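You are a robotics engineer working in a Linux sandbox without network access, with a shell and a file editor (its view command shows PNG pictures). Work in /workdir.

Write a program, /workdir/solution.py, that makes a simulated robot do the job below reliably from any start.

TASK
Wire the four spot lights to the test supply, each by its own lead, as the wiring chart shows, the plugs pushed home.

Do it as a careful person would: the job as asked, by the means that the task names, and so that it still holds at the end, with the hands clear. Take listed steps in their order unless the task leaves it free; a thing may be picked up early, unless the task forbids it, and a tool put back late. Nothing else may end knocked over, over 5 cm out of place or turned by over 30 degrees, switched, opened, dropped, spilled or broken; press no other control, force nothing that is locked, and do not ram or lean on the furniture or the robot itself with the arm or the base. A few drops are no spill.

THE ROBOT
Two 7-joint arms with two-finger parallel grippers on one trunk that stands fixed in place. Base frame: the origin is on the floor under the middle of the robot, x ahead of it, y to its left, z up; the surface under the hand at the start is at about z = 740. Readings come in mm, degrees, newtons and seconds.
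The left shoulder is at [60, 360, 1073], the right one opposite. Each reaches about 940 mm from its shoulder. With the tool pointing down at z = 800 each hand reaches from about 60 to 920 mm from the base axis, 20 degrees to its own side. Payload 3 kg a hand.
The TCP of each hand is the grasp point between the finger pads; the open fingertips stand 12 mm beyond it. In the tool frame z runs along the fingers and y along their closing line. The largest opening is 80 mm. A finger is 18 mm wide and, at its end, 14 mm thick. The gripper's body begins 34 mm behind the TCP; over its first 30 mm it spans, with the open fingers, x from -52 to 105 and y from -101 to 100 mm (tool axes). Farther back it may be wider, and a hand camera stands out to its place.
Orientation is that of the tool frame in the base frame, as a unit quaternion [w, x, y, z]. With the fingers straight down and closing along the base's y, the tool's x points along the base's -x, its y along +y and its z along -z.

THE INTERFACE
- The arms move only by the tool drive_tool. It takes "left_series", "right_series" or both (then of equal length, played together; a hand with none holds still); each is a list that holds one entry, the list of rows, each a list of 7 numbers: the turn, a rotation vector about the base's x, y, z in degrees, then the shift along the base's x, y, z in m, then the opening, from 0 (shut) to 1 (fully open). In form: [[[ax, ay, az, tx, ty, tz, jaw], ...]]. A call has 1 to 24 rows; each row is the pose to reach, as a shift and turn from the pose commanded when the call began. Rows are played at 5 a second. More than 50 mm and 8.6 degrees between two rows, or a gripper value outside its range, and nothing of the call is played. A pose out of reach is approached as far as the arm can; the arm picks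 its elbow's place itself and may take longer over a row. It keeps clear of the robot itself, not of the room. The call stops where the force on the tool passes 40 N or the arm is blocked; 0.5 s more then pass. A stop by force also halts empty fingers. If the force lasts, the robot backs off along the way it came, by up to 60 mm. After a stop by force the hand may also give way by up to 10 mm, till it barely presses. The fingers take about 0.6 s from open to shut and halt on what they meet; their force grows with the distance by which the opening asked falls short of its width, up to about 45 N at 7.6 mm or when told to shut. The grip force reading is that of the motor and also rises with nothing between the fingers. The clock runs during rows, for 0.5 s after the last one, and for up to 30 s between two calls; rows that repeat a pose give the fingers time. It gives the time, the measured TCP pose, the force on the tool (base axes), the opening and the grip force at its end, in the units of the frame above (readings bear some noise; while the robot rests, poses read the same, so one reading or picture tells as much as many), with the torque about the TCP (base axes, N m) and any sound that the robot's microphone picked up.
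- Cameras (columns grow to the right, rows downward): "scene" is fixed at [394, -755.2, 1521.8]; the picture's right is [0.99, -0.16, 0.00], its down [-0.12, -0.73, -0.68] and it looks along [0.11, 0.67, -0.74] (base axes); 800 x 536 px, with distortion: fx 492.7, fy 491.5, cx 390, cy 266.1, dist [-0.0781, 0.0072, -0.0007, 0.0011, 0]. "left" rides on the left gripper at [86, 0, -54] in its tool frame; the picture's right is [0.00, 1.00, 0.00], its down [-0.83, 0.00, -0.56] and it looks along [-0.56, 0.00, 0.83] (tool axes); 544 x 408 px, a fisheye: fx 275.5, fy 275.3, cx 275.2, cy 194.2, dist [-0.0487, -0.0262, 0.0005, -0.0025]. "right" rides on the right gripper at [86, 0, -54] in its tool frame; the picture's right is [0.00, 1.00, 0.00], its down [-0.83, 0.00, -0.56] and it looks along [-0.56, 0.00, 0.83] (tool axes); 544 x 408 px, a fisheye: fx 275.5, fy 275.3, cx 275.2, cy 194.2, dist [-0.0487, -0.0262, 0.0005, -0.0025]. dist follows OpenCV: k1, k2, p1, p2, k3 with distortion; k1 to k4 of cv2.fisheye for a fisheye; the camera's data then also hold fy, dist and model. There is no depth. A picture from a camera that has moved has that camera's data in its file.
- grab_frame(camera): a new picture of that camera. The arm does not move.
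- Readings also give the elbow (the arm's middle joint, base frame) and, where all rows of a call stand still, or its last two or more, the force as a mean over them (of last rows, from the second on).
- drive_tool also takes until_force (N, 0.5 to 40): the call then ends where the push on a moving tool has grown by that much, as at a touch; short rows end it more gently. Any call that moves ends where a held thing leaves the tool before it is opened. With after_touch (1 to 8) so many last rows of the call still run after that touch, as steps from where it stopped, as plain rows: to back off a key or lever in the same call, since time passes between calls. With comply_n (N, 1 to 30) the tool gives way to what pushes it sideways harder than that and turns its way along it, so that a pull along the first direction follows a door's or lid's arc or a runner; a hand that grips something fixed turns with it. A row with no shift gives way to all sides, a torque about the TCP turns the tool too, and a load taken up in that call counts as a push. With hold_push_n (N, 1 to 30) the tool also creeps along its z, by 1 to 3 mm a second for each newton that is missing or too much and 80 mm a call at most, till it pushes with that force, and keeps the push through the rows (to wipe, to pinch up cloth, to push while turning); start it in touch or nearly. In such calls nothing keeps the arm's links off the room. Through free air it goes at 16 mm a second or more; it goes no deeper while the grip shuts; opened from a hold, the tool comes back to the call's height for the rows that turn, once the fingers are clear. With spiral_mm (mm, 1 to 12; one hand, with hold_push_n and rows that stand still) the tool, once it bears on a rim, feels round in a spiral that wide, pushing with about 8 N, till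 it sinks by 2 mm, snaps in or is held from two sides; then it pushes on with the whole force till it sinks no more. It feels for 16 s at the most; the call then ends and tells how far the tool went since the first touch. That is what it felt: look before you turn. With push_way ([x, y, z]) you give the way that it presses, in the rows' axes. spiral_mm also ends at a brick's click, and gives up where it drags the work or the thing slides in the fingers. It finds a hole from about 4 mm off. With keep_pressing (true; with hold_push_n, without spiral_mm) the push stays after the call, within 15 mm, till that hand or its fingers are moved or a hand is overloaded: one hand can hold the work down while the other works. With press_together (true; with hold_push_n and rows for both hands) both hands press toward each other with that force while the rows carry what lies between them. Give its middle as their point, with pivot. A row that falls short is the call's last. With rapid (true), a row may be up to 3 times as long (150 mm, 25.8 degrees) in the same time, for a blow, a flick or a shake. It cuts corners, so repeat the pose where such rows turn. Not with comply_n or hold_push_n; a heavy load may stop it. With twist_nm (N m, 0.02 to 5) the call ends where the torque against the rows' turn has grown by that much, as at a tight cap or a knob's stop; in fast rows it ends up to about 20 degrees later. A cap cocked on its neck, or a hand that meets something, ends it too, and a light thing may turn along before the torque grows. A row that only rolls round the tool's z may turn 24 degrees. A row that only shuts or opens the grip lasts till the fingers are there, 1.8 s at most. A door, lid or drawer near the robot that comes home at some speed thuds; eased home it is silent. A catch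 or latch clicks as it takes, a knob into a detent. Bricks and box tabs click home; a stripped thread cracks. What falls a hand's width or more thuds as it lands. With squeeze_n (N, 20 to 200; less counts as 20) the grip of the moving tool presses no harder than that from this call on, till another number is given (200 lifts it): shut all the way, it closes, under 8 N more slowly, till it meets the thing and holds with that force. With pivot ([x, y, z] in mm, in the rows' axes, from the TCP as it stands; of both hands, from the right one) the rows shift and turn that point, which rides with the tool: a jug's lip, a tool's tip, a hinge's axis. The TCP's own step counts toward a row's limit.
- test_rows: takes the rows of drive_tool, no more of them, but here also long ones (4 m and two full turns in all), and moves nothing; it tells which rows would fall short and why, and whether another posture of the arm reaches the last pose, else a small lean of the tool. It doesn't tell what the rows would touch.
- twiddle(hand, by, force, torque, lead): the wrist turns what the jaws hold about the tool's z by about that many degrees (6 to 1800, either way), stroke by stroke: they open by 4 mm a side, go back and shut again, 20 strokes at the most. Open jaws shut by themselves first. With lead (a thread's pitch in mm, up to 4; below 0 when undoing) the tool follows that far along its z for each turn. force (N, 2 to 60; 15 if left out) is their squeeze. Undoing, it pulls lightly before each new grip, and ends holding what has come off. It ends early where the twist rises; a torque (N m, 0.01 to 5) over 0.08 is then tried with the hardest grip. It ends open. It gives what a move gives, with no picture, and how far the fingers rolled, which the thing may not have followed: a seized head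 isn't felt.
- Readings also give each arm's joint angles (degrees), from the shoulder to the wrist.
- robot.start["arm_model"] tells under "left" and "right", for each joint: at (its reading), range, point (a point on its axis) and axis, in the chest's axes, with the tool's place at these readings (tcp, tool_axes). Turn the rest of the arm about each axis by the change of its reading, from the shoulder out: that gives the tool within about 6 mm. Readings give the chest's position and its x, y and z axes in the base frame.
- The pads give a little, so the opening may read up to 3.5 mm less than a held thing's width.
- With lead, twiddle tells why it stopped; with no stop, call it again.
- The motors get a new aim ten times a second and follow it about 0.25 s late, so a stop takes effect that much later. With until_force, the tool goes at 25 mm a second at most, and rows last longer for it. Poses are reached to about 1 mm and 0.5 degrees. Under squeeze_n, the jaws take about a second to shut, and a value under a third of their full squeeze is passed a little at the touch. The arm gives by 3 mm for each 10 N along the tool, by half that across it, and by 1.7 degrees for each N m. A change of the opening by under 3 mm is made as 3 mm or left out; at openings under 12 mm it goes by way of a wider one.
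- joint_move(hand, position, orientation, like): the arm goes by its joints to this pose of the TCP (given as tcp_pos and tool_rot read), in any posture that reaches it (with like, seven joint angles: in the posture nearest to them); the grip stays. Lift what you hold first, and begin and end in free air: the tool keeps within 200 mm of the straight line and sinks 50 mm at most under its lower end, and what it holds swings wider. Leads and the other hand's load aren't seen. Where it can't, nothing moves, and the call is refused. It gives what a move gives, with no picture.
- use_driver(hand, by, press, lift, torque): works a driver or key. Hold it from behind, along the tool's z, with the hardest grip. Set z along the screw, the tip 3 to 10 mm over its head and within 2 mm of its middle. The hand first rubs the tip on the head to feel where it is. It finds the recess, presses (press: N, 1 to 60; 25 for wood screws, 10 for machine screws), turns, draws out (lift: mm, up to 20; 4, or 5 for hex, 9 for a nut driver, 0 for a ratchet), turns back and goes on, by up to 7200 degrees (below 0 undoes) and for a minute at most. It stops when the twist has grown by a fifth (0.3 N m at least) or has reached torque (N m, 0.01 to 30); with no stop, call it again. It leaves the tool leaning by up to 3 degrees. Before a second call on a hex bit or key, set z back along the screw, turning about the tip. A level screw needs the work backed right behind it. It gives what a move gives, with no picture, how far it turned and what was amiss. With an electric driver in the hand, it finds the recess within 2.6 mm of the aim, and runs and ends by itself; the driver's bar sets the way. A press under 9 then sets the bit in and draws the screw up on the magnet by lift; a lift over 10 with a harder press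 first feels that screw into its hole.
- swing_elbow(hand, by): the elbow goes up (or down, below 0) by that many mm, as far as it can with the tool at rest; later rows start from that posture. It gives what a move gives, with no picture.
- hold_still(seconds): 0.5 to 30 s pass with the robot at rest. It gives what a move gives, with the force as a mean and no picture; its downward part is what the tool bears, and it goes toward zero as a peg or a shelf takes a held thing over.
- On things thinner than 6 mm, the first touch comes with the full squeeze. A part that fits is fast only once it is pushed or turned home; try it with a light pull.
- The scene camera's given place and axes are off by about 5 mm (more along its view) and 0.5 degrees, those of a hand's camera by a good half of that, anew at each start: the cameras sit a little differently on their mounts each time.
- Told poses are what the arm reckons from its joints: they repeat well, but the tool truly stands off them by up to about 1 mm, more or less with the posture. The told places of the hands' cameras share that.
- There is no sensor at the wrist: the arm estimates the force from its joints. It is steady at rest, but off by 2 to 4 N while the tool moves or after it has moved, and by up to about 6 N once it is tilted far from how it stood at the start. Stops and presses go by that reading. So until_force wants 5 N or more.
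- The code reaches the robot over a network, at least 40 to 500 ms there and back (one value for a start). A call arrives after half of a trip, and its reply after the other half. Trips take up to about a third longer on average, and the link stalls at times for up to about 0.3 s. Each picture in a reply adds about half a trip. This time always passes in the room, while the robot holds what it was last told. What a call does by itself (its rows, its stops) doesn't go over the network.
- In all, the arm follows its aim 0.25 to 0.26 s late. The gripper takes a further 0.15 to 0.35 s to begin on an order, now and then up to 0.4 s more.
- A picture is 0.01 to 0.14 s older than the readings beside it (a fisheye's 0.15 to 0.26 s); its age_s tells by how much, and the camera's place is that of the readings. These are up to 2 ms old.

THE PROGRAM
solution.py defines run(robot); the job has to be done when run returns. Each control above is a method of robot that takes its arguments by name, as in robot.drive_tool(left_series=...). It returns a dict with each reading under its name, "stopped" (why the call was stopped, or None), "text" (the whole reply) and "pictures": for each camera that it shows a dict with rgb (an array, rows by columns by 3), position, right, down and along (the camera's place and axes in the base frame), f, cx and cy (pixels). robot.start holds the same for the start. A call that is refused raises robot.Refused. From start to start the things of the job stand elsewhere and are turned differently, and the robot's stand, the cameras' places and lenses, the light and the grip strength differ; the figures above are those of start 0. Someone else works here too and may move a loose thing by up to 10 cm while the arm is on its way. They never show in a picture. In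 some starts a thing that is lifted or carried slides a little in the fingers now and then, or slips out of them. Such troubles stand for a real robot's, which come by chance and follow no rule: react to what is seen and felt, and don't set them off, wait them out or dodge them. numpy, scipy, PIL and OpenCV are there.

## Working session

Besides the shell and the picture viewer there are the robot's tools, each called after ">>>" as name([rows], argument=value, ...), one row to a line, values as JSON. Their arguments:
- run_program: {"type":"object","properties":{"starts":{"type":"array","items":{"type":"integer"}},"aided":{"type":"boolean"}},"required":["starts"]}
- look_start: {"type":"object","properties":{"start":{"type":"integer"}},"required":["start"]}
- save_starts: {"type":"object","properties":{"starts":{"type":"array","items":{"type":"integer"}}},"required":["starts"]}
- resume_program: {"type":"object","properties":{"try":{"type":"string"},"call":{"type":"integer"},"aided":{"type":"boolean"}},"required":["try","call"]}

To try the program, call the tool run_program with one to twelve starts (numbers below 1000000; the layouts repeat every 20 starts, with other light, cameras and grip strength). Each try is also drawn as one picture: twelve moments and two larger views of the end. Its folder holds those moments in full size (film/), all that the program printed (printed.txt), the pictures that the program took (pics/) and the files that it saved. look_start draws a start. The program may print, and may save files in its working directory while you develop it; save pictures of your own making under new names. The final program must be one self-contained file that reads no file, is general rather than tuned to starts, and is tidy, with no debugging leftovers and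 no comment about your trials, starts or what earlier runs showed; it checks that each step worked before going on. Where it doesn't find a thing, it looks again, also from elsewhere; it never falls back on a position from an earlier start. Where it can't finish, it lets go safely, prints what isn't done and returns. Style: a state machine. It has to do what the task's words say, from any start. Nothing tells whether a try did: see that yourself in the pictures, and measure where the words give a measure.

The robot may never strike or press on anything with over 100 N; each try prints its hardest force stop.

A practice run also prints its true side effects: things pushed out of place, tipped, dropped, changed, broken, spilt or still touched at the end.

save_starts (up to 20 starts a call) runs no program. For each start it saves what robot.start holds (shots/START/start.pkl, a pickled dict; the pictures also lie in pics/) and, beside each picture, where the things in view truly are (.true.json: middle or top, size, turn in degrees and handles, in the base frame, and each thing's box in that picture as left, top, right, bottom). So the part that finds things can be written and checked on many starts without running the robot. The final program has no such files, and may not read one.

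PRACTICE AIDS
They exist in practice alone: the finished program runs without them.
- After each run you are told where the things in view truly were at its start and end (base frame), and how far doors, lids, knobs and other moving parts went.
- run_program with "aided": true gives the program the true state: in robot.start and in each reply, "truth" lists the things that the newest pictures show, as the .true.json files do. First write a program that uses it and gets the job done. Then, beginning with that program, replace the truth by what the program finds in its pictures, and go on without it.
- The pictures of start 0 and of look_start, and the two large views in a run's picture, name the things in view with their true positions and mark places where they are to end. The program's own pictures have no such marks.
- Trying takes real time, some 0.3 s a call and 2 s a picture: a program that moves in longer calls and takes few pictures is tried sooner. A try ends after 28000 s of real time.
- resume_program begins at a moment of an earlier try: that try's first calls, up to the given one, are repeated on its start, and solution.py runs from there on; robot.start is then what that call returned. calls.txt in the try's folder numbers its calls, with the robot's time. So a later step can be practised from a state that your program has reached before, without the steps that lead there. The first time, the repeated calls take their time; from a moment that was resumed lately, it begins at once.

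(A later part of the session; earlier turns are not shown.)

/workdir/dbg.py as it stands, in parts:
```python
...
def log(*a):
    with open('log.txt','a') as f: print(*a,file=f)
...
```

```bash
cd /workdir && cat p1.py
```

```text
"""Wire four spot lights to the test supply as the wiring chart shows.

The left hand serves the supply and the right hand the lamps, one at a time.
Lengths are in mm and angles in degrees, in the robot's base frame.
"""
from collections import Counter, namedtuple
from enum import Enum, auto
from functools import cached_property
from itertools import product

import cv2
import numpy as np
from scipy.optimize import least_squares
from scipy.spatial.transform import Rotation

UP = np.array([0.0, 0.0, 1.0])
TABLE_Z = 740.0
SOCKET_Z = TABLE_Z + 40.0

# A plug is a square bar with a pin in front and a strain relief behind.
PLUG_HALF = np.array([14.0, 7.0, 7.0])
PIN_LENGTH = 10.0
RELIEF_LENGTH = 10.0
RELIEF_RADIUS = 3.4
LYING_Z = TABLE_Z + PLUG_HALF[2]

# Hue of each lead and its tolerance.
HUES = {"red": (2, 20), "yellow": (47, 18), "green": (130, 32), "blue": (221, 28)}

# Per row of sockets: their pitch, and the housing's overhang, depth and height.
Housing = namedtuple("Housing", "pitch overhang depth height")
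SUPPLY = Housing(50.0, 38.0, 130.0, 90.0)
LAMPS = Housing(82.0, 30.0, 60.0, 117.0)

SURE_MISFIT = 0.26
PLUG_MISFIT = 0.35
SEATED_MISFIT = 0.6
CORNERS = np.array(list(product((-1, 1), repeat=3)), float)


def along(heading):
    """The level unit vector with this heading."""
    angle = np.radians(heading)
    return np.array([np.cos(angle), np.sin(angle), 0.0])


def wrap(angle, middle=0.0):
    return (angle - middle + 180.0) % 360.0 - 180.0 + middle


def attitude(heading, pitch=0.0):
    """Axes whose x points along the heading, raised by the pitch."""
    return Rotation.from_euler("ZY", [heading, -pitch], degrees=True).as_matrix()


def ramp(value, low, high):
    return np.clip((value - low) / (high - low), 0.0, 1.0)


def blur(image, sigma):
    return cv2.GaussianBlur(np.asarray(image, np.float32), (0, 0), sigma)


class Row:
    """Four sockets in a line. Plugs go in along the heading; socket 0 is the leftmost."""

    def __init__(self, housing, middle, heading):
        self.housing = housing
        self.middle = np.array(middle, float)
        self.heading = float(heading)
        self.inward = along(heading)
        self.left = along(heading + 90.0)
        self.offsets = housing.pitch * np.array([1.5, 0.5, -0.5, -1.5])
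        self.sockets = self.middle + self.offsets[:, None] * self.left

    def point(self, out, left, z):
        """The point so far out from the face and left of the middle, at height z."""
        place = self.middle - out * self.inward + left * self.left
        return np.array([place[0], place[1], z])

    def local(self, points):
        """The inverse of point()."""
        rel = np.asarray(points, float) - self.middle
        return -rel @ self.inward, rel @ self.left, rel[..., 2] + self.middle[2]


class View:
    """A picture of a hand's fisheye camera; mount is the camera's shift and turn on its seat."""

    def __init__(self, picture, mount=(0.0,) * 6):
        self.picture = picture
        u, _, vt = np.linalg.svd(np.array([picture[k] for k in ("right", "down", "along")], float).T)
        self.origin = np.array(picture["position"], float) + u @ vt @ np.asarray(mount[:3])
        self.axes = u @ vt @ Rotation.from_rotvec(mount[3:], degrees=True).as_matrix()
        self.focal = np.array([picture["f"], picture.get("fy", picture["f"])])
        self.centre = np.array([picture["cx"], picture["cy"]])

    def project(self, points):
        q = (np.asarray(points, float) - self.origin) @ self.axes
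        radius = np.hypot(q[..., 0], q[..., 1]) + 1e-9
        angle = np.arctan2(radius, q[..., 2])
        bent = angle * np.polyval([*self.picture["dist"][3::-1], 1.0], angle ** 2)
        bent = np.where(angle < 1.1, bent, 9.0)
        return q[..., :2] * (bent / radius)[..., None] * self.focal + self.centre

    def sample(self, image, points, outside=0.0):
        """The image's values at a 2-D grid of points in space."""
        pixels = self.project(points).astype(np.float32)
        return cv2.remap(image, pixels[..., 0], pixels[..., 1], cv2.INTER_LINEAR, borderValue=(outside,) * 4)

    def shows(self, points):
        """Whether each point of a grid is in the picture and ahead of the fingers."""
        q = (points - self.origin) @ self.axes
        return (self.sample(np.ones_like(self.grey), points) > 0.5) & (q[..., 1] < 0.27 * q[..., 2])

    @cached_property
    def rgb(self):
        """The picture, smoothed, with the grey of the room made neutral and brought to 100."""
        image = blur(self.picture["rgb"], 0.7)
        some = image[::4, ::4].reshape(-1, 3)
        some = some[some.min(1) > 0.6 * np.percentile(some.min(1), 70)]
        cast = np.median(some / some.mean(1, keepdims=True), axis=0)
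        return (image * (100.0 / np.median(some) / cast)).astype(np.float32)

    @cached_property
    def grey(self):
        return np.asarray(self.picture["rgb"], np.float32).mean(2)

    @cached_property
    def colours(self):
        """For each lead, how surely each pixel has its colour, from 0 to 1."""
        hue = cv2.cvtColor(self.rgb, cv2.COLOR_RGB2HSV)[..., 0]
        top = self.rgb.max(2)
        vivid = ramp((top - self.rgb.min(2)) / (top + 14.0), 0.17, 0.37)
        return {name: (vivid * ramp(abs(wrap(hue - mid)), width + 6, width)).astype(np.float32)
                for name, (mid, width) in HUES.items()}


# ---------------------------------------------------------------- sockets

def grid(origin, down, across, rows, columns):
    """Points origin + row * down + column * across."""
    return (np.asarray(origin, float) + np.asarray(rows, float)[:, None, None] * down
            + np.asarray(columns, float)[None, :, None] * across)


def dark_spots(view, points):
    """How much each point looks like a dark hole in a plain upright face."""
    image = np.log(blur(view.grey, 0.5) + 8.0)
    around = np.array([view.sample(image, points + 6.5 * np.array([0.0, np.cos(a), np.sin(a)]), np.nan)
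                       for a in np.arange(8) * np.pi / 4])
    contrast = around.min(0) - view.sample(image, points, np.nan) - 0.5 * np.ptp(around, axis=0)
    return np.clip(np.nan_to_num(contrast), 0.0, 0.4)


def guess_rows(views, housing, taken=None):
    """The likeliest places of a row of sockets, best first."""
    xs, ys = np.arange(430.0, 820.0), np.arange(-680.0, 480.0)
    points = grid(SOCKET_Z * UP, along(0), along(90), xs, ys)
    spots = sum(cv2.dilate(dark_spots(view, points), np.ones((7, 5), np.uint8)) for view in views)
    spots = np.sqrt(blur(spots, 2.0))
    if taken is not None:
        spots[abs(taken.local(points)[1]) < taken.offsets[0] + taken.housing.overhang] = 0.0
    headings = np.arange(-16.0, 16.5, 1.0)
    scores = np.array([sum(np.roll(spots, np.round(-s[:2]).astype(int), (0, 1))
                           for s in Row(housing, np.zeros(3), heading).sockets) for heading in headings])
    rows = []
    for _ in range(2):
        k, i, j = np.unravel_index(scores.argmax(), scores.shape)
        if scores[k, i, j] > 0.8:
            rows.append(Row(housing, points[i, j], headings[k]))
        scores[:, max(i - 25, 0):i + 25, max(j - 25, 0):j + 25] = 0.0
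    return rows


def spot_socket(view, row, place, reach):
    """The pixel of the socket near a place, seen as a dark disc or a light ring, or None."""
    step, half = 1.0 / 3.0, 20
    radius = np.hypot(*np.meshgrid(*[np.arange(-half, half + 1) * step] * 2))
    count = int(reach / step) + half
    ticks = np.arange(-count, count + 1) * step
    patch = view.sample(view.grey, grid(place, UP, row.left, ticks, ticks), np.nan)
    if np.isnan(patch).any():
        return None
    match = np.maximum(*[cv2.matchTemplate(blur(patch, 1.0), blur(shape, 1.8), cv2.TM_CCOEFF_NORMED)
                         for shape in (radius > 3.3, abs(radius - 3.7) < 0.6)])
    _, best, _, (j, i) = cv2.minMaxLoc(match)
    if best < 0.7 or min(i, j) == 0 or max(i, j) == len(match) - 1:
        return None
    weight = np.maximum(match[i - 1:i + 2, j - 1:j + 2] - match[i - 1:i + 2, j - 1:j + 2].min(), 1e-6)
    di, dj = [weight.sum(axis) @ [-step, 0.0, step] / weight.sum() for axis in (1, 0)]
    return view.project(place + (ticks[i + half] + di) * UP + (ticks[j + half] + dj) * row.left)


def calibrate(pictures, row):
    """Fit the row and the camera's mount to the sockets seen from several sides; None if they disagree."""
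    state = np.r_[np.zeros(6), row.middle, row.heading]
    for reach in (13.0, 4.0):
        seen = []
        for picture in pictures:
            view = View(picture, state[:6])
            pixels = [spot_socket(view, row, place, reach) for place in row.sockets]
            seen += [(picture, k, pixel) for k, pixel in enumerate(pixels) if pixel is not None]
        if len(seen) < 10:
            return None

        def misfit(trial):
            sockets = Row(row.housing, trial[6:9], trial[9]).sockets
            errors = [(View(picture, trial[:6]).project(sockets[k]) - pixel) / 0.7 for picture, k, pixel in seen]
            return np.concatenate([*errors, trial[:3] / 3.0, trial[3:6] / 0.35, [trial[8] - SOCKET_Z]])

        fit = least_squares(misfit, state, loss="cauchy", f_scale=2.0)
        state = fit.x
        row = Row(row.housing, state[6:9], state[9])
    good = np.hypot(*fit.fun[:2 * len(seen)].reshape(-1, 2).T) < 2.5
    counts = np.bincount([k for (_, k, _), ok in zip(seen, good) if ok], minlength=4)
    log("calibrate", len(seen), counts, state.round(2), np.sqrt(np.mean(fit.fun[:2 * len(seen)] ** 2)).round(2))  #DBG
    return (row, state[:6]) if counts.min() >= 2 and counts.sum() >= 10 else None


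# ---------------------------------------------------------------- chart and lamps

def name_finishes(shades):
    """Which of four RGB shades is gold, black, silver and white; None if that is unclear."""
    shades = np.array(shades, float)
    warmth = (shades[:, 0] - shades[:, 2]) / (shades.max(1) + 14.0)
    gold = int(warmth.argmax())
    light = shades.mean(1)
    black, silver, white = [k for k in np.argsort(light) if k != gold]
    log("finishes", shades.round().astype(int).tolist())  #DBG
    if warmth[gold] < 0.25 or light[silver] < 1.15 * light[black] or light[white] < 1.08 * light[silver]:
        return None
    names = {gold: "gold", black: "black", silver: "silver", white: "white"}
    return [names[k] for k in range(4)]


def read_lamps(views, lamps):
    """The finish of each lamp, from the left, told by its rim and its face."""
    turn = np.array([along(a) for a in np.arange(0, 360, 10)])
    shades = []
    for offset in lamps.offsets:
        rim = lamps.point(-30.0, offset, TABLE_Z + LAMPS.height) + 27.0 * turn[None]
        face = grid(lamps.point(0.0, offset, TABLE_Z), UP, lamps.left, np.arange(22, 34, 2), np.arange(-18, 19, 3))
        shade = np.zeros(3)
        for part, weight in ((face, 0.8), (rim, 0.2)):
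            seen = np.array([np.median(view.sample(view.rgb, part, np.nan).reshape(-1, 3), 0) for view in views])
            if np.isnan(seen).all():
                return None
            shade += weight * np.nanmedian(seen, axis=0)
        shades.append(shade)
    return name_finishes(shades)


def find_bar(mask):
    """The left and right end (column, row) of the longest thin level bar in a mask, or None."""
    count, labels, stats, _ = cv2.connectedComponentsWithStats(mask.astype(np.uint8))
    for label in 1 + np.argsort(-stats[1:count, cv2.CC_STAT_WIDTH])[:3]:
        part = labels == label
        thickness = part.sum(0)
        columns = np.flatnonzero((thickness > 0) & (thickness < 1.7 * np.median(thickness[thickness > 0])))
        if len(columns) > 80 and np.median(thickness[columns]) < 0.16 * len(columns):
            rows = np.arange(len(part)) @ part[:, columns] / thickness[columns]
            line = np.polyfit(columns, rows, 1)
            if np.std(rows - np.polyval(line, columns)) < 2.0:
                return np.array([[c, np.polyval(line, c)] for c in columns[[0, -1]]])
    return None


def read_chart(view, lamps):
    """For outputs A to D, the lead's colour and the lamp's finish; None if the chart is not read.

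    Each line of the chart is a bar in the lead's colour that ends at a swatch of the lamp's finish.
    """
    points = grid(lamps.point(-215.0, 500.0, 1080.0), -UP, -lamps.left, np.arange(300), np.arange(750))
    image = view.sample(view.rgb, points)
    lines = []
    for colour, sure in view.colours.items():
        bar = find_bar(view.sample(sure, points) > 0.4)
        if bar is None:
            return None
        swatch = bar[1] + 0.13 * (bar[1] - bar[0])
        shade = np.median(cv2.getRectSubPix(image, (11, 11), tuple(map(float, swatch))).reshape(-1, 3), 0)
        lines.append((bar[:, 1].mean(), colour, shade, np.ptp(bar[:, 0])))
    heights, colours, shades, lengths = zip(*sorted(lines, key=lambda line: line[0]))
    finishes = name_finishes(shades)
    if finishes is None or np.diff(heights).min() < 15 or min(lengths) < 0.7 * max(lengths):
        return None
    return list(zip(colours, finishes))


# ---------------------------------------------------------------- plugs

Plug = namedtuple("Plug", "colour centre heading misfit view")


def outline_distance(view, pixels, centre, axes):
    """How far each pixel lies outside the outline of a plug's body and relief, in mm at the plug."""
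    scale = view.focal[0] / np.linalg.norm(centre - view.origin)
    corners = view.project(centre + (CORNERS * (PLUG_HALF - 0.4)) @ axes.T)
    hull = corners[cv2.convexHull(corners.astype(np.float32), returnPoints=False)[:, 0]]
    edges = np.roll(hull, -1, axis=0) - hull
    normals = edges[:, ::-1] * [1.0, -1.0] / (np.linalg.norm(edges, axis=1, keepdims=True) + 1e-9)
    body = (pixels @ normals.T - (hull * normals).sum(1)).max(1)
    root, end = view.project(centre - np.outer([PLUG_HALF[0], PLUG_HALF[0] + RELIEF_LENGTH], axes[:, 0]))
    share = np.clip((pixels - root) @ (end - root) / ((end - root) @ (end - root) + 1e-9), 0.0, 1.0)
    relief = np.linalg.norm(pixels - root - share[:, None] * (end - root), axis=1)
    return np.minimum(body / scale, relief / scale - RELIEF_RADIUS + 0.6 * share)


def foreign(view, colour):
    """How surely each pixel shows another lead than this one."""
    return np.max([sure for name, sure in view.colours.items() if name != colour], axis=0)


def fit_outline(view, colour, place, spread):
    """Fit a plug to the pixels of its colour; place(offsets) gives its centre and axes.

    Returns the offsets, each expected within its spread, and the share of the outline that is amiss.
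    """
    centre, axes = place(np.zeros(len(spread)))
    scale = view.focal[0] / np.linalg.norm(centre - view.origin)
    stride = max(1, int(scale / 1.3))
    height, width = view.grey.shape
    middle = np.round(view.project(centre)).astype(int)
    ticks = np.arange(-int(36 * scale), int(36 * scale) + 1, stride)
    pixels = middle + np.stack(np.meshgrid(ticks, ticks), -1).reshape(-1, 2)
    pixels = pixels[((pixels >= 0) & (pixels < [width, height])).all(1)]
    pixels = pixels[outline_distance(view, pixels, centre, axes) < 9.0]
    outline = view.project(centre + (CORNERS * PLUG_HALF) @ axes.T)
    if (outline < 0).any() or (outline >= [width, height]).any():
        return np.zeros(len(spread)), 1.0
    own = view.colours[colour][pixels[:, 1], pixels[:, 0]]
    weight = 1.0 - 0.9 * blur(foreign(view, colour), 1.0)[pixels[:, 1], pixels[:, 0]]

    def drawn(state):
        distance = outline_distance(view, pixels, *place(state[1:])) - state[0] / scale
        return 0.5 - 0.5 * np.tanh(distance / max(0.7, 1.0 / scale)), distance

    def errors(state):
        return np.r_[weight * (drawn(state)[0] - own) * stride / scale, state / np.r_[1.0, spread]]

    state = least_squares(errors, np.zeros(len(spread) + 1), diff_step=None, xtol=1e-3, ftol=1e-4, max_nfev=30).x
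    model, distance = drawn(state)
    return state[1:], (weight * abs(model - own))[distance < 4.0].sum() / (model.sum() + 1e-6)


def fit_lying(view, colour, centre, heading):
    def place(offsets):
        return np.array([centre[0] + offsets[0], centre[1] + offsets[1], LYING_Z]), attitude(heading + offsets[2])

    offsets, misfit = fit_outline(view, colour, place, [8.0, 8.0, 30.0])
    return Plug(colour, place(offsets)[0], heading + offsets[2], misfit, view)


def distinct(plugs):
    """The plugs, best fit first, without the poorer fits of the same plug."""
    kept = []
    for plug in sorted(plugs, key=lambda fit: fit.misfit):
        if all(other.colour != plug.colour or np.linalg.norm(plug.centre - other.centre) > 20.0 for other in kept):
            kept.append(plug)
    return kept


def find_plugs(view, colour, points):
    """The plugs of a colour that lie on the table within a 1 mm grid of points, best first."""
    own = view.sample(view.colours[colour], points)
    mass = blur(own, 4.0)
    mass *= 1.0 + 0.7 * (mass > 0.35) * blur(view.sample(foreign(view, colour), points), 4.0)
    mass[blur(own, 14.0) > 0.7] = 0.0
    plugs = []
    for _ in range(5):
        i, j = np.unravel_index(mass.argmax(), mass.shape)
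        if mass[i, j] < 0.7:
            break
        cv2.circle(mass, (int(j), int(i)), 18, 0.0, -1)

        def filled(heading):
            bar = grid(points[i, j], along(heading), along(heading + 90), np.arange(-14, 15, 2), np.arange(-5, 6, 2))
            return view.sample(view.colours[colour], bar).sum()

        heading = max(range(0, 180, 10), key=filled)
        first = fit_lying(view, colour, points[i, j], heading)
        if first.misfit < 0.6:
            plugs.append(min((fit_lying(view, colour, first.centre, first.heading + turn) for turn in (0, 180)),
                             key=lambda fit: fit.misfit))
    return distinct([plug for plug in plugs if plug.misfit < PLUG_MISFIT])


def fit_seated(view, colour, row, index):
    """How far a plug stands out of its socket, or None if it is not seen there."""
    def place(offsets):
        centre = row.sockets[index] - (PLUG_HALF[0] + start + offsets[0]) * row.inward + offsets[1] * row.left
        return centre, attitude(row.heading)

    fits = []
    for start in (0.0, 7.0):
        offsets, misfit = fit_outline(view, colour, place, [8.0, 1.0])
        fits.append((misfit, start + offsets[0]))
    misfit, proud = min(fits)
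    log("seated", colour, "proud %.1f misfit %.2f" % (proud, misfit), near_truth(colour, row.sockets[index] - (14 + proud) * row.inward))  #DBG
    return proud if misfit < SEATED_MISFIT else None


def fit_held(view, colour, centre, heading):
    """How far a held plug has slid ahead and up and how it is pitched, or None if it is not seen."""
    def place(offsets):
        return centre + offsets[0] * along(heading) + offsets[1] * UP, attitude(heading, offsets[2])

    offsets, misfit = fit_outline(view, colour, place, [2.0, 1.0, 3.0])
    log("held", colour, offsets.round(1).tolist(), "misfit %.2f" % misfit, near_truth(colour, centre))  #DBG
    return offsets if misfit < SEATED_MISFIT else None
```

```bash
cd /workdir && cat sb.sh sm.sh sh.sh pk.py; ./sm.sh 013; grep -n "SETBACK" runs/013_start52/log.txt
```

```text
#!/bin/bash
# sb.sh DIR k before after width: context of k-th setback
n=$(grep -n '^!!' runs/$1/log.txt | sed -n "$2p" | cut -d: -f1); echo "--- $1 #$2 line $n"; ./sh.sh $1 $((n-$3)) $((n+${4:-0})) ${5:-220}
#!/bin/bash
# sm.sh RUN : one line summary + setbacks per start
for d in runs/$1_start*; do echo "$(basename $d): $(grep '^END' $d/log.txt | sed -e "s/'//g" | cut -c1-200)"; grep -n -E '^!!|pop' $d/log.txt | cut -c1-150 | head -${2:-6}; done
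#!/bin/bash
# sh.sh DIR from to : compact log
sed -n "$2,$3p" runs/$1/log.txt | sed -e "s/'//g" -e 's/, /,/g' -e 's/\.0\b//g' -e 's/until_force: /uf/' -e 's/np.float64//g' -e 's/  */ /g' | cut -c1-${4:-200}
import sys,pickle,cv2,numpy as np
# pk.py DIR scale cols n...  -> v/a.png
d,sc,cols=sys.argv[1],float(sys.argv[2]),int(sys.argv[3]); ims=[]
for n in sys.argv[4:]:
    dd=d
    if ':' in n: dd,n=n.split(':')
    im=pickle.load(open(f'runs/{dd}/v{int(n):03d}.pkl','rb'))['picture']['rgb'][:,:,::-1]
    im=np.clip(im.astype(float)*130/np.median(im),0,255).astype(np.uint8)
    im=cv2.resize(im,None,fx=sc,fy=sc,interpolation=cv2.INTER_CUBIC if sc>1 else cv2.INTER_AREA); cv2.putText(im,dd[4:]+' '+n,(4,16),0,0.5,(0,255,255),1); ims.append(im)
H,W=ims[0].shape[:2]; M=np.zeros((H*((len(ims)+cols-1)//cols),W*cols,3),np.uint8)
for k,i in enumerate(ims): M[k//cols*H:k//cols*H+H,k%cols*W:k%cols*W+W]=i
cv2.imwrite('v/a.png',M)
013_start41: END t 344.3 setbacks 0 {blue: 1, red: 1, green: 1, yellow: 1} {blue: 2, green: 1, red: 1, yellow: 1} []
013_start43: END t 379.6 setbacks 1 {red: 1, blue: 1, green: 1, yellow: 1} {green: 2, red: 2, blue: 1, yellow: 2} []
282:!! SETBACK in CARRY the yellow plug could not be carried
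013_start46: END t 385.1 setbacks 0 {blue: 2, red: 1, green: 1, yellow: 1} {blue: 1, red: 1, green: 1, yellow: 1} []
013_start52: END t 632.3 setbacks 5 {blue: 2, green: 2, red: 1, yellow: 1} {blue: 2, green: 4, red: 1, yellow: 1} []
232:!! SETBACK in SET_DOWN the green plug could not be carried
238:!! SETBACK in SET_DOWN the green plug could not be carried
244:!! SETBACK in SET_DOWN the green plug could not be carried
276:!! SETBACK in INSERT the green plug does not go in
312:!! SETBACK in INSERT the green plug does not go in
013_start54: END t 369.0 setbacks 0 {blue: 2, green: 1, red: 1, yellow: 1} {blue: 2, green: 1, yellow: 1, red: 1} []
013_start87: END t 405.1 setbacks 1 {blue: 1, red: 1, green: 1, yellow: 1} {blue: 2, green: 1, red: 1, yellow: 2} []
265:!! SETBACK in CARRY the yellow plug could not be carried
232:!! SETBACK in SET_DOWN the green plug could not be carried
238:!! SETBACK in SET_DOWN the green plug could not be carried
244:!! SETBACK in SET_DOWN the green plug could not be carried
276:!! SETBACK in INSERT the green plug does not go in
312:!! SETBACK in INSERT the green plug does not go in
```

```bash
cd /workdir && ./sb.sh 013_start52 1 22 10
```

```text
--- 013_start52 #1 line 232
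== RELEASE supply yellow
 .l t266 [554.2,59.4,789.9] h-0.2 t20 F [-1,-1,-4] g 25 j [-26,54,58,122,-96,46,-85] e200 
 .l t268 [543.9,58.9,884.8] h-0.1 t20.3 F [0,0,-3] g 25 j [-36,44,70,127,-83,48,-92] e190 
== CHOOSE supply None
== NEXT_ROUND supply None
 .l t271 [400.4,420,1000.5] h90.4 t9.8 F [0,-2,-1] g 25 j [-126,56,123,156,-56,76,-54] e242 
== CHOOSE lamp None
 .r t274 [403.9,-285.5,944.1] h-89.7 t20.2 F [0,-1,1] g 24.6 j [-102,32,121,155,-51,66,-33] e151 
 shot 35 right
found [(green,[57,-64],-91,0.15,T[-0.2,-0.2,0]),(blue,[138,-48],-91,0.15,T[1.1,-0.7,0]),(yellow,[203,-104],-94,0.15,T[1.1,0.9,0]),(red,[168,-7],-83,0.17,T[1.1,-0.8,0])]
== APPROACH lamp green
 .r t280 [493.1,-300.9,803.5] h-180.8 t-22.1 F [1,-2,1] g 37.4 j [-141,-23,144,157,-29,-21,39] e-57 
 shot 36 right
hover [([516.7,-300.4,747],-90,0.11,[0.5,0.4,0],T[-0.7,-0.6,0])]
plan green cost 3.2 -90 -22 [0,0,16]
 .r t283 [502.2,-300.1,784] h-180.3 t-21.9 F [2,-3,2] g 37.4 j [-143,-28,146,154,-30,-23,40] e-64 
== GRASP lamp green
 .r t285 [510.5,-300.5,762] h-180.3 t-22.1 F [0,-1,1] g 37.4 j [-145,-34,149,151,-30,-26,42] e-70 {uf8} 
 .r t287 [510.5,-300.6,762.3] h-180.3 t-22.1 F [0,-1,1] g 26.5 j [-145,-34,149,151,-30,-26,42] e-70 
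== SET_DOWN lamp green
spot [128,-89,751]
 .r t291 [482.5,-311.2,797] h-181.8 t-13.3 F [1,-1,0] g 26.5 j [-165,-18,164,154,-43,-6,45] e-3 {uf14} 
!! SETBACK in SET_DOWN the green plug could not be carried
== RECOVER lamp green
 .r t294 [457.8,-310.9,797.1] h-181.9 t-13.3 F [2,-1,0] g 26.5 j [-155,-17,154,158,-43,-9,46] e-17 {uf14} 
== SET_DOWN lamp green
spot [128,-89,751]
 .r t295 [452.8,-315.1,795.7] h-182.7 t-11 F [0,0,0] g 26.5 j [-163,-15,163,159,-36,-6,40] e-5 {uf14} 
!! SETBACK in SET_DOWN the green plug could not be carried
== RECOVER lamp green
 .r t298 [427.8,-314.7,795.7] h-182.8 t-10.6 F [1,0,1] g 26.5 j [-156,-14,156,163,-36,-8,40] e-11 {uf14} 
== SET_DOWN lamp green
spot [128,-89,751]
```

```bash
cd /workdir && ./sh.sh 013_start52 243 350 190
```

```text
 .r t300 [430.5,-317.3,797] h-183.6 t-9.2 F [1,-2,2] g 26.5 j [-164,-13,164,162,-36,-4,40] e-1 {uf14} 
!! SETBACK in SET_DOWN the green plug could not be carried
== RECOVER lamp green
 .r t303 [430.2,-317.3,796.9] h-183.6 t-9.1 F [0,-2,2] g 37.8 j [-164,-13,164,162,-36,-4,40] e-1 
 .r t304 [425.1,-318.5,818.1] h-183.7 t-9.6 F [-1,-1,1] g 37.8 j [-164,-7,164,165,-32,-1,36] e4 
== CHOOSE lamp None
 .r t309 [404.2,-285.7,944.1] h-183.8 t-9.6 F [0,-1,1] g 24.6 j [-39,-45,63,165,56,45,-21] e-200 
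 .r t314 [403.4,-285.2,944.6] h-90 t20 F [-1,0,0] g 24.6 j [-95,40,115,154,-57,72,-29] e192 joint_move 
 shot 37 right
found [(green,[141,-87],-96,0.14,T[0.8,-0.3,4] tilt78),(yellow,[203,-104],-94,0.15,T[1,0.6,0]),(red,[168,-7],-83,0.18,T[0.8,-0.8,0]),(blue,[138,-48],-87,0.21,T[1.8,-0.1,0])]
== APPROACH lamp green
 .r t318 [435.6,-304.9,799.6] h-95.7 t20 F [0,-1,2] g 24.6 j [-60,34,67,148,-73,54,-16] e162 
 shot 38 right
hover [([433,-321.1,747],-94,0.11,[-0.1,3.6,0],T[1,-3.9,4] tilt78)]
plan green cost 2.5 0 20 [1,0,11]
 .r t321 [433.6,-308.1,779.6] h-93.8 t20 F [0,-1,2] g 24.6 j [-57,37,62,147,-78,54,-14] e167 
== GRASP lamp green
 .r t323 [433.9,-317,757.7] h-93.9 t20.1 F [-1,-1,1] g 24.6 j [-54,39,57,146,-83,53,-12] e170 {uf8} 
 .r t325 [433.8,-317.1,756.6] h-93.4 t20 F [-2,-1,2] g 13.3 j [-54,39,57,146,-83,53,-12] e170 
== CARRY lamp green
 .r t335 [494.9,-197,811.6] h0.5 t19.9 F [-2,-2,0] g 13.3 j [-52,40,64,143,-102,36,-86] e202 {uf14} 
 shot 39 right
held green [-2.1,1.2,0.2] misfit 0.21 T[3.1,-1,4] tilt77
 .r t339 [539.2,-196.3,790.1] h0.2 t20 F [-1,-1,1] g 13.3 j [-47,47,58,135,-103,37,-89] e209 {uf14} 
== INSERT lamp green
 .r t342 [546.9,-195.9,791.2] h0.2 t19.7 F [-3,-2,3] g 13.3 j [-47,48,58,134,-101,37,-91] e209 {uf22} TOUCH 
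short 8.2
 .r t354 [546.9,-195.5,792.4] h-0.1 t17.9 F [-3,-2,2] g 13.3 j [-45,46,57,133,-96,37,-93] e200 {hold_push_n: 10,spiral_mm: 4,push_way: [0.9999921337185399,0.003966421692382258,0]} stopped in
 .r t356 [547,-195.6,792.7] h-0.3 t17.2 F [-6,-2,3] g 13.3 j [-45,46,57,133,-95,37,-94] e201 {uf25} TOUCH 
short 8.1
 .r t363 [547.2,-195.4,793.1] h-0.3 t16.6 F [-3,-2,1] g 13.3 j [-44,45,57,133,-93,36,-95] e197 {hold_push_n: 10,spiral_mm: 8,push_way: [0.9999921337185399,0.003966421692382258,0]} stopped in
 .r t365 [547.4,-195.5,793.3] h-0.3 t16.1 F [-6,-2,-1] g 13.3 j [-45,45,57,133,-93,36,-96] e198 {uf28} TOUCH 
short 7.7
!! SETBACK in INSERT the green plug does not go in
== RECOVER lamp green
 .r t368 [524.2,-196.3,793] h-0.5 t16.6 F [0,-2,1] g 13.3 j [-46,43,57,137,-95,34,-92] e196 {uf14} 
== SET_DOWN lamp green
spot [128,-97,751]
 .r t376 [446.8,-331.6,792.9] h-94.6 t19.9 F [0,0,1] g 13.3 j [-56,29,59,147,-72,48,-20] e131 {uf14} 
 .r t378 [445.7,-331.1,760.9] h-94.5 t19.9 F [-1,-1,1] g 13.3 j [-51,35,53,145,-79,49,-16] e147 {uf8} 
 .r t380 [446.1,-330.8,760.2] h-94.5 t19.9 F [0,-1,1] g 25.4 j [-51,35,53,145,-79,49,-16] e147 
 .r t382 [446.5,-320.5,884.5] h-94.5 t20 F [-1,0,1] g 25.4 j [-87,18,96,151,-52,50,-35] e93 
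== CHOOSE lamp None
 .r t383 [404.2,-285.3,945.4] h-89.9 t20.2 F [1,0,1] g 25.4 j [-101,34,120,155,-53,67,-32] e159 
 shot 40 right
found [(green,[126,-104],-88,0.15,T[0.1,0.2,3] tilt79),(yellow,[203,-102],-95,0.15,T[1,0.2,0]),(red,[168,-6],-83,0.17,T[1,-1,0]),(blue,[137,-48],-90,0.22,T[0.7,-0.8,0])]
== APPROACH lamp green
 .r t387 [447.1,-321.3,803.2] h-87.7 t19.8 F [0,0,1] g 25.4 j [-55,26,60,149,-71,45,-26] e117 
 shot 41 right
hover [([446.5,-338,747],-86,0.12,[-1.4,3.2,0],T[1.5,-3,3] tilt79)]
plan green cost 2.3 0 20 [-0,0,14]
 .r t389 [445.7,-325.2,782.9] h-85.9 t20 F [-1,-1,1] g 25.4 j [-52,29,55,148,-77,45,-23] e126 
== GRASP lamp green
 .r t391 [446,-333.8,760.4] h-86 t20.4 F [-1,0,3] g 25.4 j [-49,33,50,146,-82,45,-21] e134 {uf8} 
 .r t393 [445.9,-333.8,760.4] h-86 t20.5 F [-1,0,2] g 13.3 j [-49,33,50,146,-82,45,-21] e134 
== CARRY lamp green
 .r t403 [495.1,-197,811.9] h0 t19.9 F [0,-1,0] g 13.3 j [-46,34,57,143,-99,29,-84] e168 {uf14} 
 shot 42 right
held green [-2.2,0.5,0.9] misfit 0.32 T[2.8,-1,2.5] tilt79
 .r t407 [538.9,-196.3,793.6] h0.6 t19.9 F [0,0,2] g 13.3 j [-42,41,53,135,-99,31,-89] e180 {uf14} 
== INSERT lamp green
 .r t410 [545.7,-195.9,795] h0.5 t20 F [-2,-2,2] g 13.3 j [-41,41,53,134,-98,31,-90] e180 {uf22} TOUCH 
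short 9.3
 .r t423 [547.3,-196,796.3] h0.4 t18.2 F [-4,-4,3] g 13.3 j [-41,40,52,133,-94,30,-93] e176 {hold_push_n: 10,spiral_mm: 4,push_way: [0.9999921337185399,0.003966421692382258,0]} stopped in ro
 .r t425 [547.5,-195.8,796.5] h0.2 t17.7 F [-3,-4,3] g 13.3 j [-40,40,52,133,-92,30,-94] e175 {uf25} TOUCH 
short 7.5
 .r t438 [548.1,-195.7,798.1] h0.8 t16 F [-3,-2,3] g 13.3 j [-38,39,51,133,-88,32,-98] e165 {hold_push_n: 10,spiral_mm: 8,push_way: [0.9999921337185399,0.003966421692382258,0]} stopped in ro
 .r t440 [548.8,-196.2,798] h0.6 t15.5 F [-5,-2,2] g 13.3 j [-40,40,51,133,-87,29,-99] e171 {uf28} TOUCH 
short 6.3
!! SETBACK in INSERT the green plug does not go in
== RECOVER lamp green
 .r t444 [524.8,-196.3,797.9] h0.7 t16 F [0,-1,2] g 13.3 j [-40,37,51,137,-90,28,-94] e166 {uf14} 
== SET_DOWN lamp green
spot [158,-96,751]
 .r t452 [416.5,-329.8,798] h-94.8 t20.4 F [-1,0,0] g 13.3 j [-49,18,53,153,-65,38,-22] e78 {uf14} 
 .r t454 [416.8,-330,763.8] h-94.7 t19.9 F [-1,0,2] g 13.3 j [-44,26,46,150,-75,40,-14] e105 {uf8} 
 .r t455 [416.7,-330,763.8] h-94.7 t19.9 F [-1,0,2] g 25.4 j [-44,26,46,150,-75,40,-14] e105 
 .r t458 [424.2,-319.5,885.1] h-94.7 t19.7 F [0,-1,2] g 25.4 j [-48,-13,63,158,-12,35,-62] e-72 
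== CHOOSE lamp None
 .r t459 [403.5,-286.4,945.1] h-89.9 t20 F [-1,-1,0] g 25.4 j [-28,-28,51,159,3,46,-74] e-115 
 .r t462 [403.9,-285.3,945.4] h-89.9 t19.9 F [0,-1,2] g 25.4 j [-95,41,115,154,-57,72,-29] e194 joint_move 
 shot 43 right
found [(blue,[137,-47],-89,0.15,T[0.6,-0.7,0]),(yellow,[203,-102],-94,0.15,T[0.8,0.2,0]),(green,[158,-98],-83,0.17,T[1,-0.1,0]),(red,[169,-6],-83,0.17,T[1.3,-1.3,0])]
== APPROACH lamp green
 .r t466 [412.8,-316.9,798.7] h-82.7 t20.3 F [-2,0,4] g 25.4 j [-67,34,71,154,-82,53,-23] e170 
 shot 44 right
hover [([415.5,-334.8,747],-82,0.14,[-0.5,1.1,0],T[1.5,-1.2,0])]
plan green cost 3.7 0 20 [1,0,11]
 .r t469 [412.9,-321.8,779.4] h-82.1 t19.8 F [-1,0,2] g 25.4 j [-64,37,66,153,-87,53,-21] e179 
== GRASP lamp green
 .r t470 [414.8,-330.7,757.3] h-81.9 t19.9 F [0,-2,0] g 25.4 j [-61,40,60,151,-92,53,-19] e185 {uf8} 
 .r t472 [415,-330.5,757.2] h-81.9 t19.9 F [-1,-2,1] g 13.3 j [-61,40,60,151,-92,53,-19] e185 
== CARRY lamp green
 .r t483 [495,-196.2,811.6] h0.1 t20.1 F [-1,-1,1] g 13.3 j [-54,42,65,143,-102,37,-86] e210 {uf14} 
 shot 45 right
held green [-1.1,0,5.3] misfit 0.30 T[1.6,-0.8,0.6]
 .r t487 [539,-196.4,790.7] h0.6 t20 F [1,-3,1] g 13.3 j [-48,48,59,135,-103,38,-90] e215 {uf14} 
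== INSERT lamp green
 .r t490 [554.9,-195.8,790.2] h0.2 t19.7 F [-5,-1,0] g 13.3 j [-47,50,59,132,-101,39,-92] e216 {uf22} TOUCH [heard: snap]
short -0.1
== RELEASE lamp green
 .r t492 [555,-195.8,790.2] h0.1 t19.8 F [-1,-1,2] g 25 j [-47,50,59,132,-101,39,-92] e215 
 .r t494 [545.1,-196.6,885.3] h0.1 t19.7 F [0,-2,0] g 25 j [-60,38,75,139,-84,38,-102] e193 
== CHOOSE lamp None
 .r t498 [404,-285.7,945.6] h-90.1 t20.2 F [-1,-1,0] g 25 j [-101,34,120,155,-53,68,-32] e161 
 shot 46 right
found [(blue,[137,-46],-89,0.15,T[0.5,-0.9,0]),(yellow,[202,-102],-94,0.15,T[0.6,0.2,0]),(red,[168,-6],-83,0.17,T[0.9,-1,0])]
== APPROACH lamp blue
```

```bash
cd /workdir && ./sb.sh 013_start87 1 14 12 190; ./sb.sh 013_start43 1 14 12 190
```

```text
--- 013_start87 #1 line 265
 .r t313 [404.8,-386.2,945.3] h-90.2 t19.8 F [0,-2,2] g 25.4 j [-116,44,118,158,-63,70,-42] e203 joint_move 
 shot 40 right
found [(yellow,[267,-56],-93,0.16,T[1.1,0.3,0])]
== APPROACH lamp yellow
 .r t316 [308.9,-374.2,799] h-92 t20.1 F [1,0,1] g 25.4 j [-142,1,137,172,-71,22,-23] e4 
 shot 41 right
hover [([309,-393.4,747],-91,0.15,[1,0.9,0],T[0,-0.6,0])]
plan yellow cost 0 0 20 [1,0,11]
 .r t318 [309.5,-380.3,779.7] h-91.5 t20.4 F [1,-1,0] g 25.4 j [-142,-8,136,170,-79,15,-15] e-28 
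== GRASP lamp yellow
 .r t320 [309.2,-389.1,757.3] h-91.2 t19.6 F [-1,1,1] g 25.4 j [-139,-20,133,165,-88,6,-5] e-76 {uf8} 
 .r t321 [309.2,-389.2,757.3] h-91.2 t19.6 F [-1,1,1] g 13.3 j [-139,-19,133,165,-88,6,-5] e-76 
== CARRY lamp yellow
 .r t325 [309,-389.4,803.7] h-91.1 t19.7 F [1,0,0] g 13.3 j [-157,2,147,173,-74,22,-26] e11 {uf14} 
!! SETBACK in CARRY the yellow plug could not be carried
== RECOVER lamp yellow
 .r t327 [309.1,-389.4,803.7] h-91.1 t19.7 F [1,0,0] g 13.3 j [-157,2,147,173,-74,22,-26] e11 {uf14} 
== SET_DOWN lamp yellow
spot [230,-57,751]
 .r t329 [345.1,-390.8,803.2] h-95.2 t19.8 F [0,-2,0] g 13.3 j [-154,-2,147,168,-63,21,-30] e-6 {uf14} 
 .r t332 [344.6,-391,761.4] h-94.9 t20.2 F [0,0,1] g 13.3 j [-140,-18,136,164,-66,8,-22] e-73 {uf8} 
 .r t333 [344.6,-391,761.6] h-95 t20 F [0,0,1] g 25.2 j [-140,-18,136,164,-66,8,-22] e-71 
 .r t335 [424.5,-381,885.4] h-94.9 t20 F [0,0,2] g 25.2 j [-133,10,133,158,-45,41,-47] e38 
== CHOOSE lamp None
 .r t337 [405.7,-385.2,944.6] h-90.1 t20.3 F [0,-1,0] g 25.2 j [-134,29,135,160,-51,56,-49] e117 
 shot 42 right
found [(yellow,[231,-58],-92,0.16,T[0.9,-0.4,0])]
--- 013_start43 #1 line 282
 .r t302 [404.9,-285.4,944.9] h-90.6 t19.8 F [0,-1,0] g 25.1 j [-118,24,136,156,-42,58,-39] e93 
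 shot 42 right
found [(yellow,[308,-41],-104,0.16,T[1,-2.4,0])]
== APPROACH lamp yellow
 .r t305 [272.1,-257.5,799.6] h-103.5 t20.3 F [-1,0,1] g 25.1 j [-107,2,134,173,-38,28,-12] e6 
 shot 43 right
hover [([268.8,-276.9,747],-101,0.14,[1.8,-0.4,0],T[-0.8,-2.1,0])]
plan yellow cost -0 0 20 [1,0,11]
 .r t307 [271.8,-264,780.1] h-101.1 t19.7 F [-1,0,1] g 25.1 j [-106,-6,133,173,-36,19,-16] e-28 
== GRASP lamp yellow
 .r t308 [269.7,-272.2,757.2] h-101.3 t20.3 F [-1,0,0] g 25.1 j [-112,-14,140,172,-33,12,-17] e-63 {uf8} 
 .r t310 [269.8,-272.1,757.3] h-101.2 t20.3 F [-1,1,1] g 13.1 j [-112,-14,140,172,-33,12,-17] e-63 
== CARRY lamp yellow
 .r t313 [288.3,-282,811.6] h-90.4 t20.1 F [-1,0,0] g 13.1 j [-104,9,122,173,-58,32,-17] e42 {uf14} 
!! SETBACK in CARRY the yellow plug could not be carried
== RECOVER lamp yellow
 .r t315 [288.2,-282.1,811.6] h-90.5 t20.1 F [-2,0,0] g 13.1 j [-104,9,122,173,-58,32,-17] e42 {uf14} 
== SET_DOWN lamp yellow
spot [266,-44,751]
 .r t317 [309.2,-273.9,811.4] h-95.1 t20 F [-1,0,0] g 13.1 j [-100,4,120,170,-48,30,-19] e18 {uf14} 
 .r t319 [309.3,-274.3,761.9] h-95.9 t19.8 F [-1,0,0] g 13.1 j [-107,-17,134,169,-24,11,-32] e-84 {uf8} 
 .r t321 [309.4,-274.3,761.9] h-95.9 t19.8 F [-1,0,0] g 25.1 j [-107,-17,134,169,-24,11,-32] e-85 
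 .r t323 [424.8,-264.4,885.2] h-95.9 t19.8 F [-1,-1,0] g 25.1 j [-99,7,118,153,-35,45,-36] e30 
== CHOOSE lamp None
 .r t324 [405.2,-284.5,944.6] h-90.6 t20.1 F [0,0,0] g 25.1 j [-108,28,127,155,-47,62,-36] e123 
 shot 44 right
found [(yellow,[267,-44],-99,0.16,T[1,-2,0])]
```

```bash
cd /workdir && python3 - <<'E'
import re,glob
for d in sorted(glob.glob('runs/013_start*')):
    st=''
    out=[]
    for l in open(d+'/log.txt'):
        if l.startswith('=='): st=l.split()[1]
        m=re.match(r'  \.(\w) t(\d+) (\[.*?\]) h(\S+) t(\S+) .* j (\[.*?\]) e(-?\d+)',l)
        if m and st not in('SURVEY','READ_CHART') and int(m[7])<30 and st in('GRASP','SET_DOWN','CARRY','INSERT'):
            out.append((st,m[1],m[2],[round(x) for x in eval(m[3])],round(float(m[4])),round(float(m[5])),m[6].replace(' ',''),m[7]))
    print(d,len(out))
    last=None
    for o in out:
        if o[0]!=last: print('  ',*o)
        last=o[0]
E
grep -h -c tilt runs/01[123]_start*/log.txt | tr '\n' ' '; grep -n "tilt[0-9]" runs/01[12]_start*/log.txt | grep -E "hover|held" | cut -c1-170 | head -20
```

```text
runs/013_start41 10
   GRASP l 103 [414, 127, 761] 98 20 [-92,-36,136,139,23,33,-57] -157
   CARRY l 108 [498, 260, 811] 0 20 [-135,-22,140,152,-48,-14,-120] -50
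   INSERT l 113 [554, 260, 794] 0 20 [-156,-26,160,141,-52,-8,-120] -18
   GRASP l 149 [320, 301, 757] 88 20 [-108,-21,130,170,-30,5,-39] -109
   CARRY l 155 [498, 159, 812] 0 20 [-136,-22,153,143,-64,-3,-94] -28
   INSERT l 160 [554, 160, 790] 0 20 [-145,-29,162,136,-44,-2,-115] -25
runs/013_start43 16
   SET_DOWN r 236 [448, -266, 885] -185 0 [-55,-11,72,156,22,30,4] -63
   GRASP r 278 [390, -246, 757] -94 20 [-110,-25,140,156,-1,16,-53] -116
   CARRY r 290 [498, -114, 812] 0 20 [-126,-23,152,143,-43,-1,-107] -43
   INSERT r 296 [554, -114, 790] 0 20 [-140,-30,163,133,-38,1,-116] -29
   GRASP r 308 [270, -272, 757] -101 20 [-112,-14,140,172,-33,12,-17] -63
   SET_DOWN r 317 [309, -274, 811] -95 20 [-100,4,120,170,-48,30,-19] 18
   GRASP r 329 [310, -276, 760] -97 20 [-105,-18,134,169,-18,11,-35] -92
   CARRY r 342 [496, -360, 813] -1 20 [-142,-27,130,150,-67,-24,-114] -69
   INSERT r 349 [555, -360, 793] 0 20 [-150,-37,137,132,-86,-25,-92] -71
runs/013_start46 10
   GRASP l 112 [449, 243, 757] 102 20 [-109,-33,138,145,16,25,-63] -148
   CARRY l 118 [497, 160, 813] 0 20 [-127,-22,147,148,-38,-6,-116] -49
   INSERT l 124 [555, 161, 790] 0 20 [-142,-29,160,137,-37,-3,-121] -34
   GRASP r 262 [439, -204, 757] -87 20 [-103,-32,138,146,13,21,-68] -148
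   CARRY r 271 [497, -228, 812] 0 20 [-130,-22,140,151,-46,-12,-117] -55
   INSERT r 278 [556, -229, 790] 0 20 [-150,-28,159,139,-48,-7,-119] -26
runs/013_start52 12
   SET_DOWN l 184 [441, 174, 886] 185 0 [-43,-2,70,152,4,29,28] -9
   GRASP r 285 [510, -300, 762] -180 -22 [-145,-34,149,151,-30,-26,42] -70
   SET_DOWN r 291 [482, -311, 797] -182 -13 [-165,-18,164,154,-43,-6,45] -3
   GRASP r 542 [401, -228, 757] -83 20 [-104,-28,138,155,2,14,-63] -132
   CARRY r 552 [496, -279, 812] 0 20 [-129,-26,130,150,-63,-19,-107] -73
   INSERT r 560 [556, -278, 789] 0 19 [-162,-27,162,139,-60,-8,-116] -9
runs/013_start54 10
   GRASP r 222 [442, -325, 756] -85 20 [-125,-28,140,154,-15,9,-62] -119
   CARRY r 235 [495, -165, 812] 0 20 [-130,-22,148,146,-55,-5,-102] -41
   INSERT r 242 [554, -165, 790] 0 19 [-146,-28,162,136,-44,-2,-116] -24
   GRASP r 284 [364, -370, 757] -89 20 [-122,-25,129,166,-32,1,-49] -125
   CARRY r 294 [496, -410, 812] 0 20 [-151,-29,131,147,-74,-27,-116] -66
   INSERT r 301 [556, -411, 790] 0 20 [-155,-39,135,130,-86,-29,-96] -76
runs/013_start87 16
   GRASP r 286 [367, -329, 757] -95 20 [-120,-22,135,164,-22,8,-46] -109
   CARRY r 296 [496, -380, 812] 0 20 [-144,-29,129,148,-71,-26,-113] -74
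   INSERT r 304 [556, -379, 790] 0 20 [-152,-37,137,131,-86,-26,-94] -70
   GRASP r 320 [309, -389, 757] -91 20 [-139,-20,133,165,-88,6,-5] -76
   CARRY r 325 [309, -389, 804] -91 20 [-157,2,147,173,-74,22,-26] 11
   SET_DOWN r 329 [345, -391, 803] -95 20 [-154,-2,147,168,-63,21,-30] -6
   GRASP r 344 [344, -392, 760] -91 20 [-131,-23,127,165,-66,2,-25] -101
   CARRY r 357 [496, -461, 812] 0 20 [-161,-30,133,143,-79,-29,-117] -61
   INSERT r 364 [556, -461, 793] 0 20 [-163,-40,137,127,-90,-31,-99] -68
10 28 0 12 6 8 6 8 22 7 6 9 7 12 6 11 runs/011_start40/log.txt:138:held green [-1.1, -0.3, 5.8] misfit 0.29 T[1.6,-0.2,0.1] tilt91
runs/011_start40/log.txt:165:held red [-1.0, -0.2, 5.9] misfit 0.20 T[1.1,0.6,0.5] tilt92
runs/011_start40/log.txt:225:held green [-0.4, -0.4, 6.1] misfit 0.30 T[1.3,0.1,0.2] tilt91
runs/011_start40/log.txt:255:held blue [0.4, -0.3, 5.2] misfit 0.25 T[1.1,-0.8,0.7] tilt91
runs/011_start44/log.txt:77:hover [([518.2, -317.0, 747.0], -86, 0.11, [1.1, -0.6, 0.0], 'T[-2.2,1.0,1.0] tilt88')]
runs/011_start44/log.txt:127:hover [([464.9, 10.6, 747.0], 110, 0.13, [-1.9, 0.9, 0.0], 'T[1.1,0.4,0.0] tilt89')]
runs/011_start44/log.txt:182:held yellow [0.2, -0.1, 5.0] misfit 0.24 T[1.8,0.1,0.3] tilt91
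runs/011_start44/log.txt:238:hover [([364.1, 19.4, 747.0], 121, 0.11, [4.6, 5.6, 0.0], 'T[-1.1,-1.4,15.0] tilt94')]
runs/011_start44/log.txt:487:hover [([329.2, 20.2, 747.0], 138, 0.13, [2.3, -0.4, 0.0], 'T[-1.2,1.8,1.0] tilt85')]
runs/011_start44/log.txt:513:held yellow [0.1, -0.1, 4.9] misfit 0.22 T[0.4,0.5,-0.9] tilt91
runs/011_start51/log.txt:151:hover [([447.2, 86.2, 747.0], 134, 0.13, [0.1, -0.1, 0.0], 'T[0.8,-0.2,0.0] tilt89')]
runs/011_start51/log.txt:159:held blue [-1.1, -0.1, 4.6] misfit 0.23 T[1.2,-0.8,0.6] tilt89
runs/011_start51/log.txt:270:held blue [0.1, 0.2, 2.8] misfit 0.30 T[1.5,0.8,0.5] tilt91
runs/011_start51/log.txt:297:held green [-0.4, -0.1, 5.4] misfit 0.31 T[0.2,0.6,-0.2] tilt89
runs/011_start51/log.txt:324:held yellow [0.3, 0.0, 5.8] misfit 0.20 T[1.8,-0.4,-0.2] tilt91
runs/012_start48/log.txt:210:held red [-0.4, -0.1, 4.3] misfit 0.22 T[0.8,0.3,0.7] tilt91
runs/012_start48/log.txt:270:held blue [0.3, 0.3, 3.1] misfit 0.28 T[1.2,-0.5,-0.2] tilt91
runs/012_start48/log.txt:314:held green [-0.1, 0.2, -0.0] misfit 0.45 T[1.0,0.2,-0.0] tilt91
runs/012_start48/log.txt:339:held yellow [1.0, 0.2, 3.7] misfit 0.27 T[0.5,0.3,0.6] tilt91
runs/012_start55/log.txt:159:held green [1.5, 0.0, 5.0] misfit 0.33 T[3.5,0.2,-0.1] tilt93
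```

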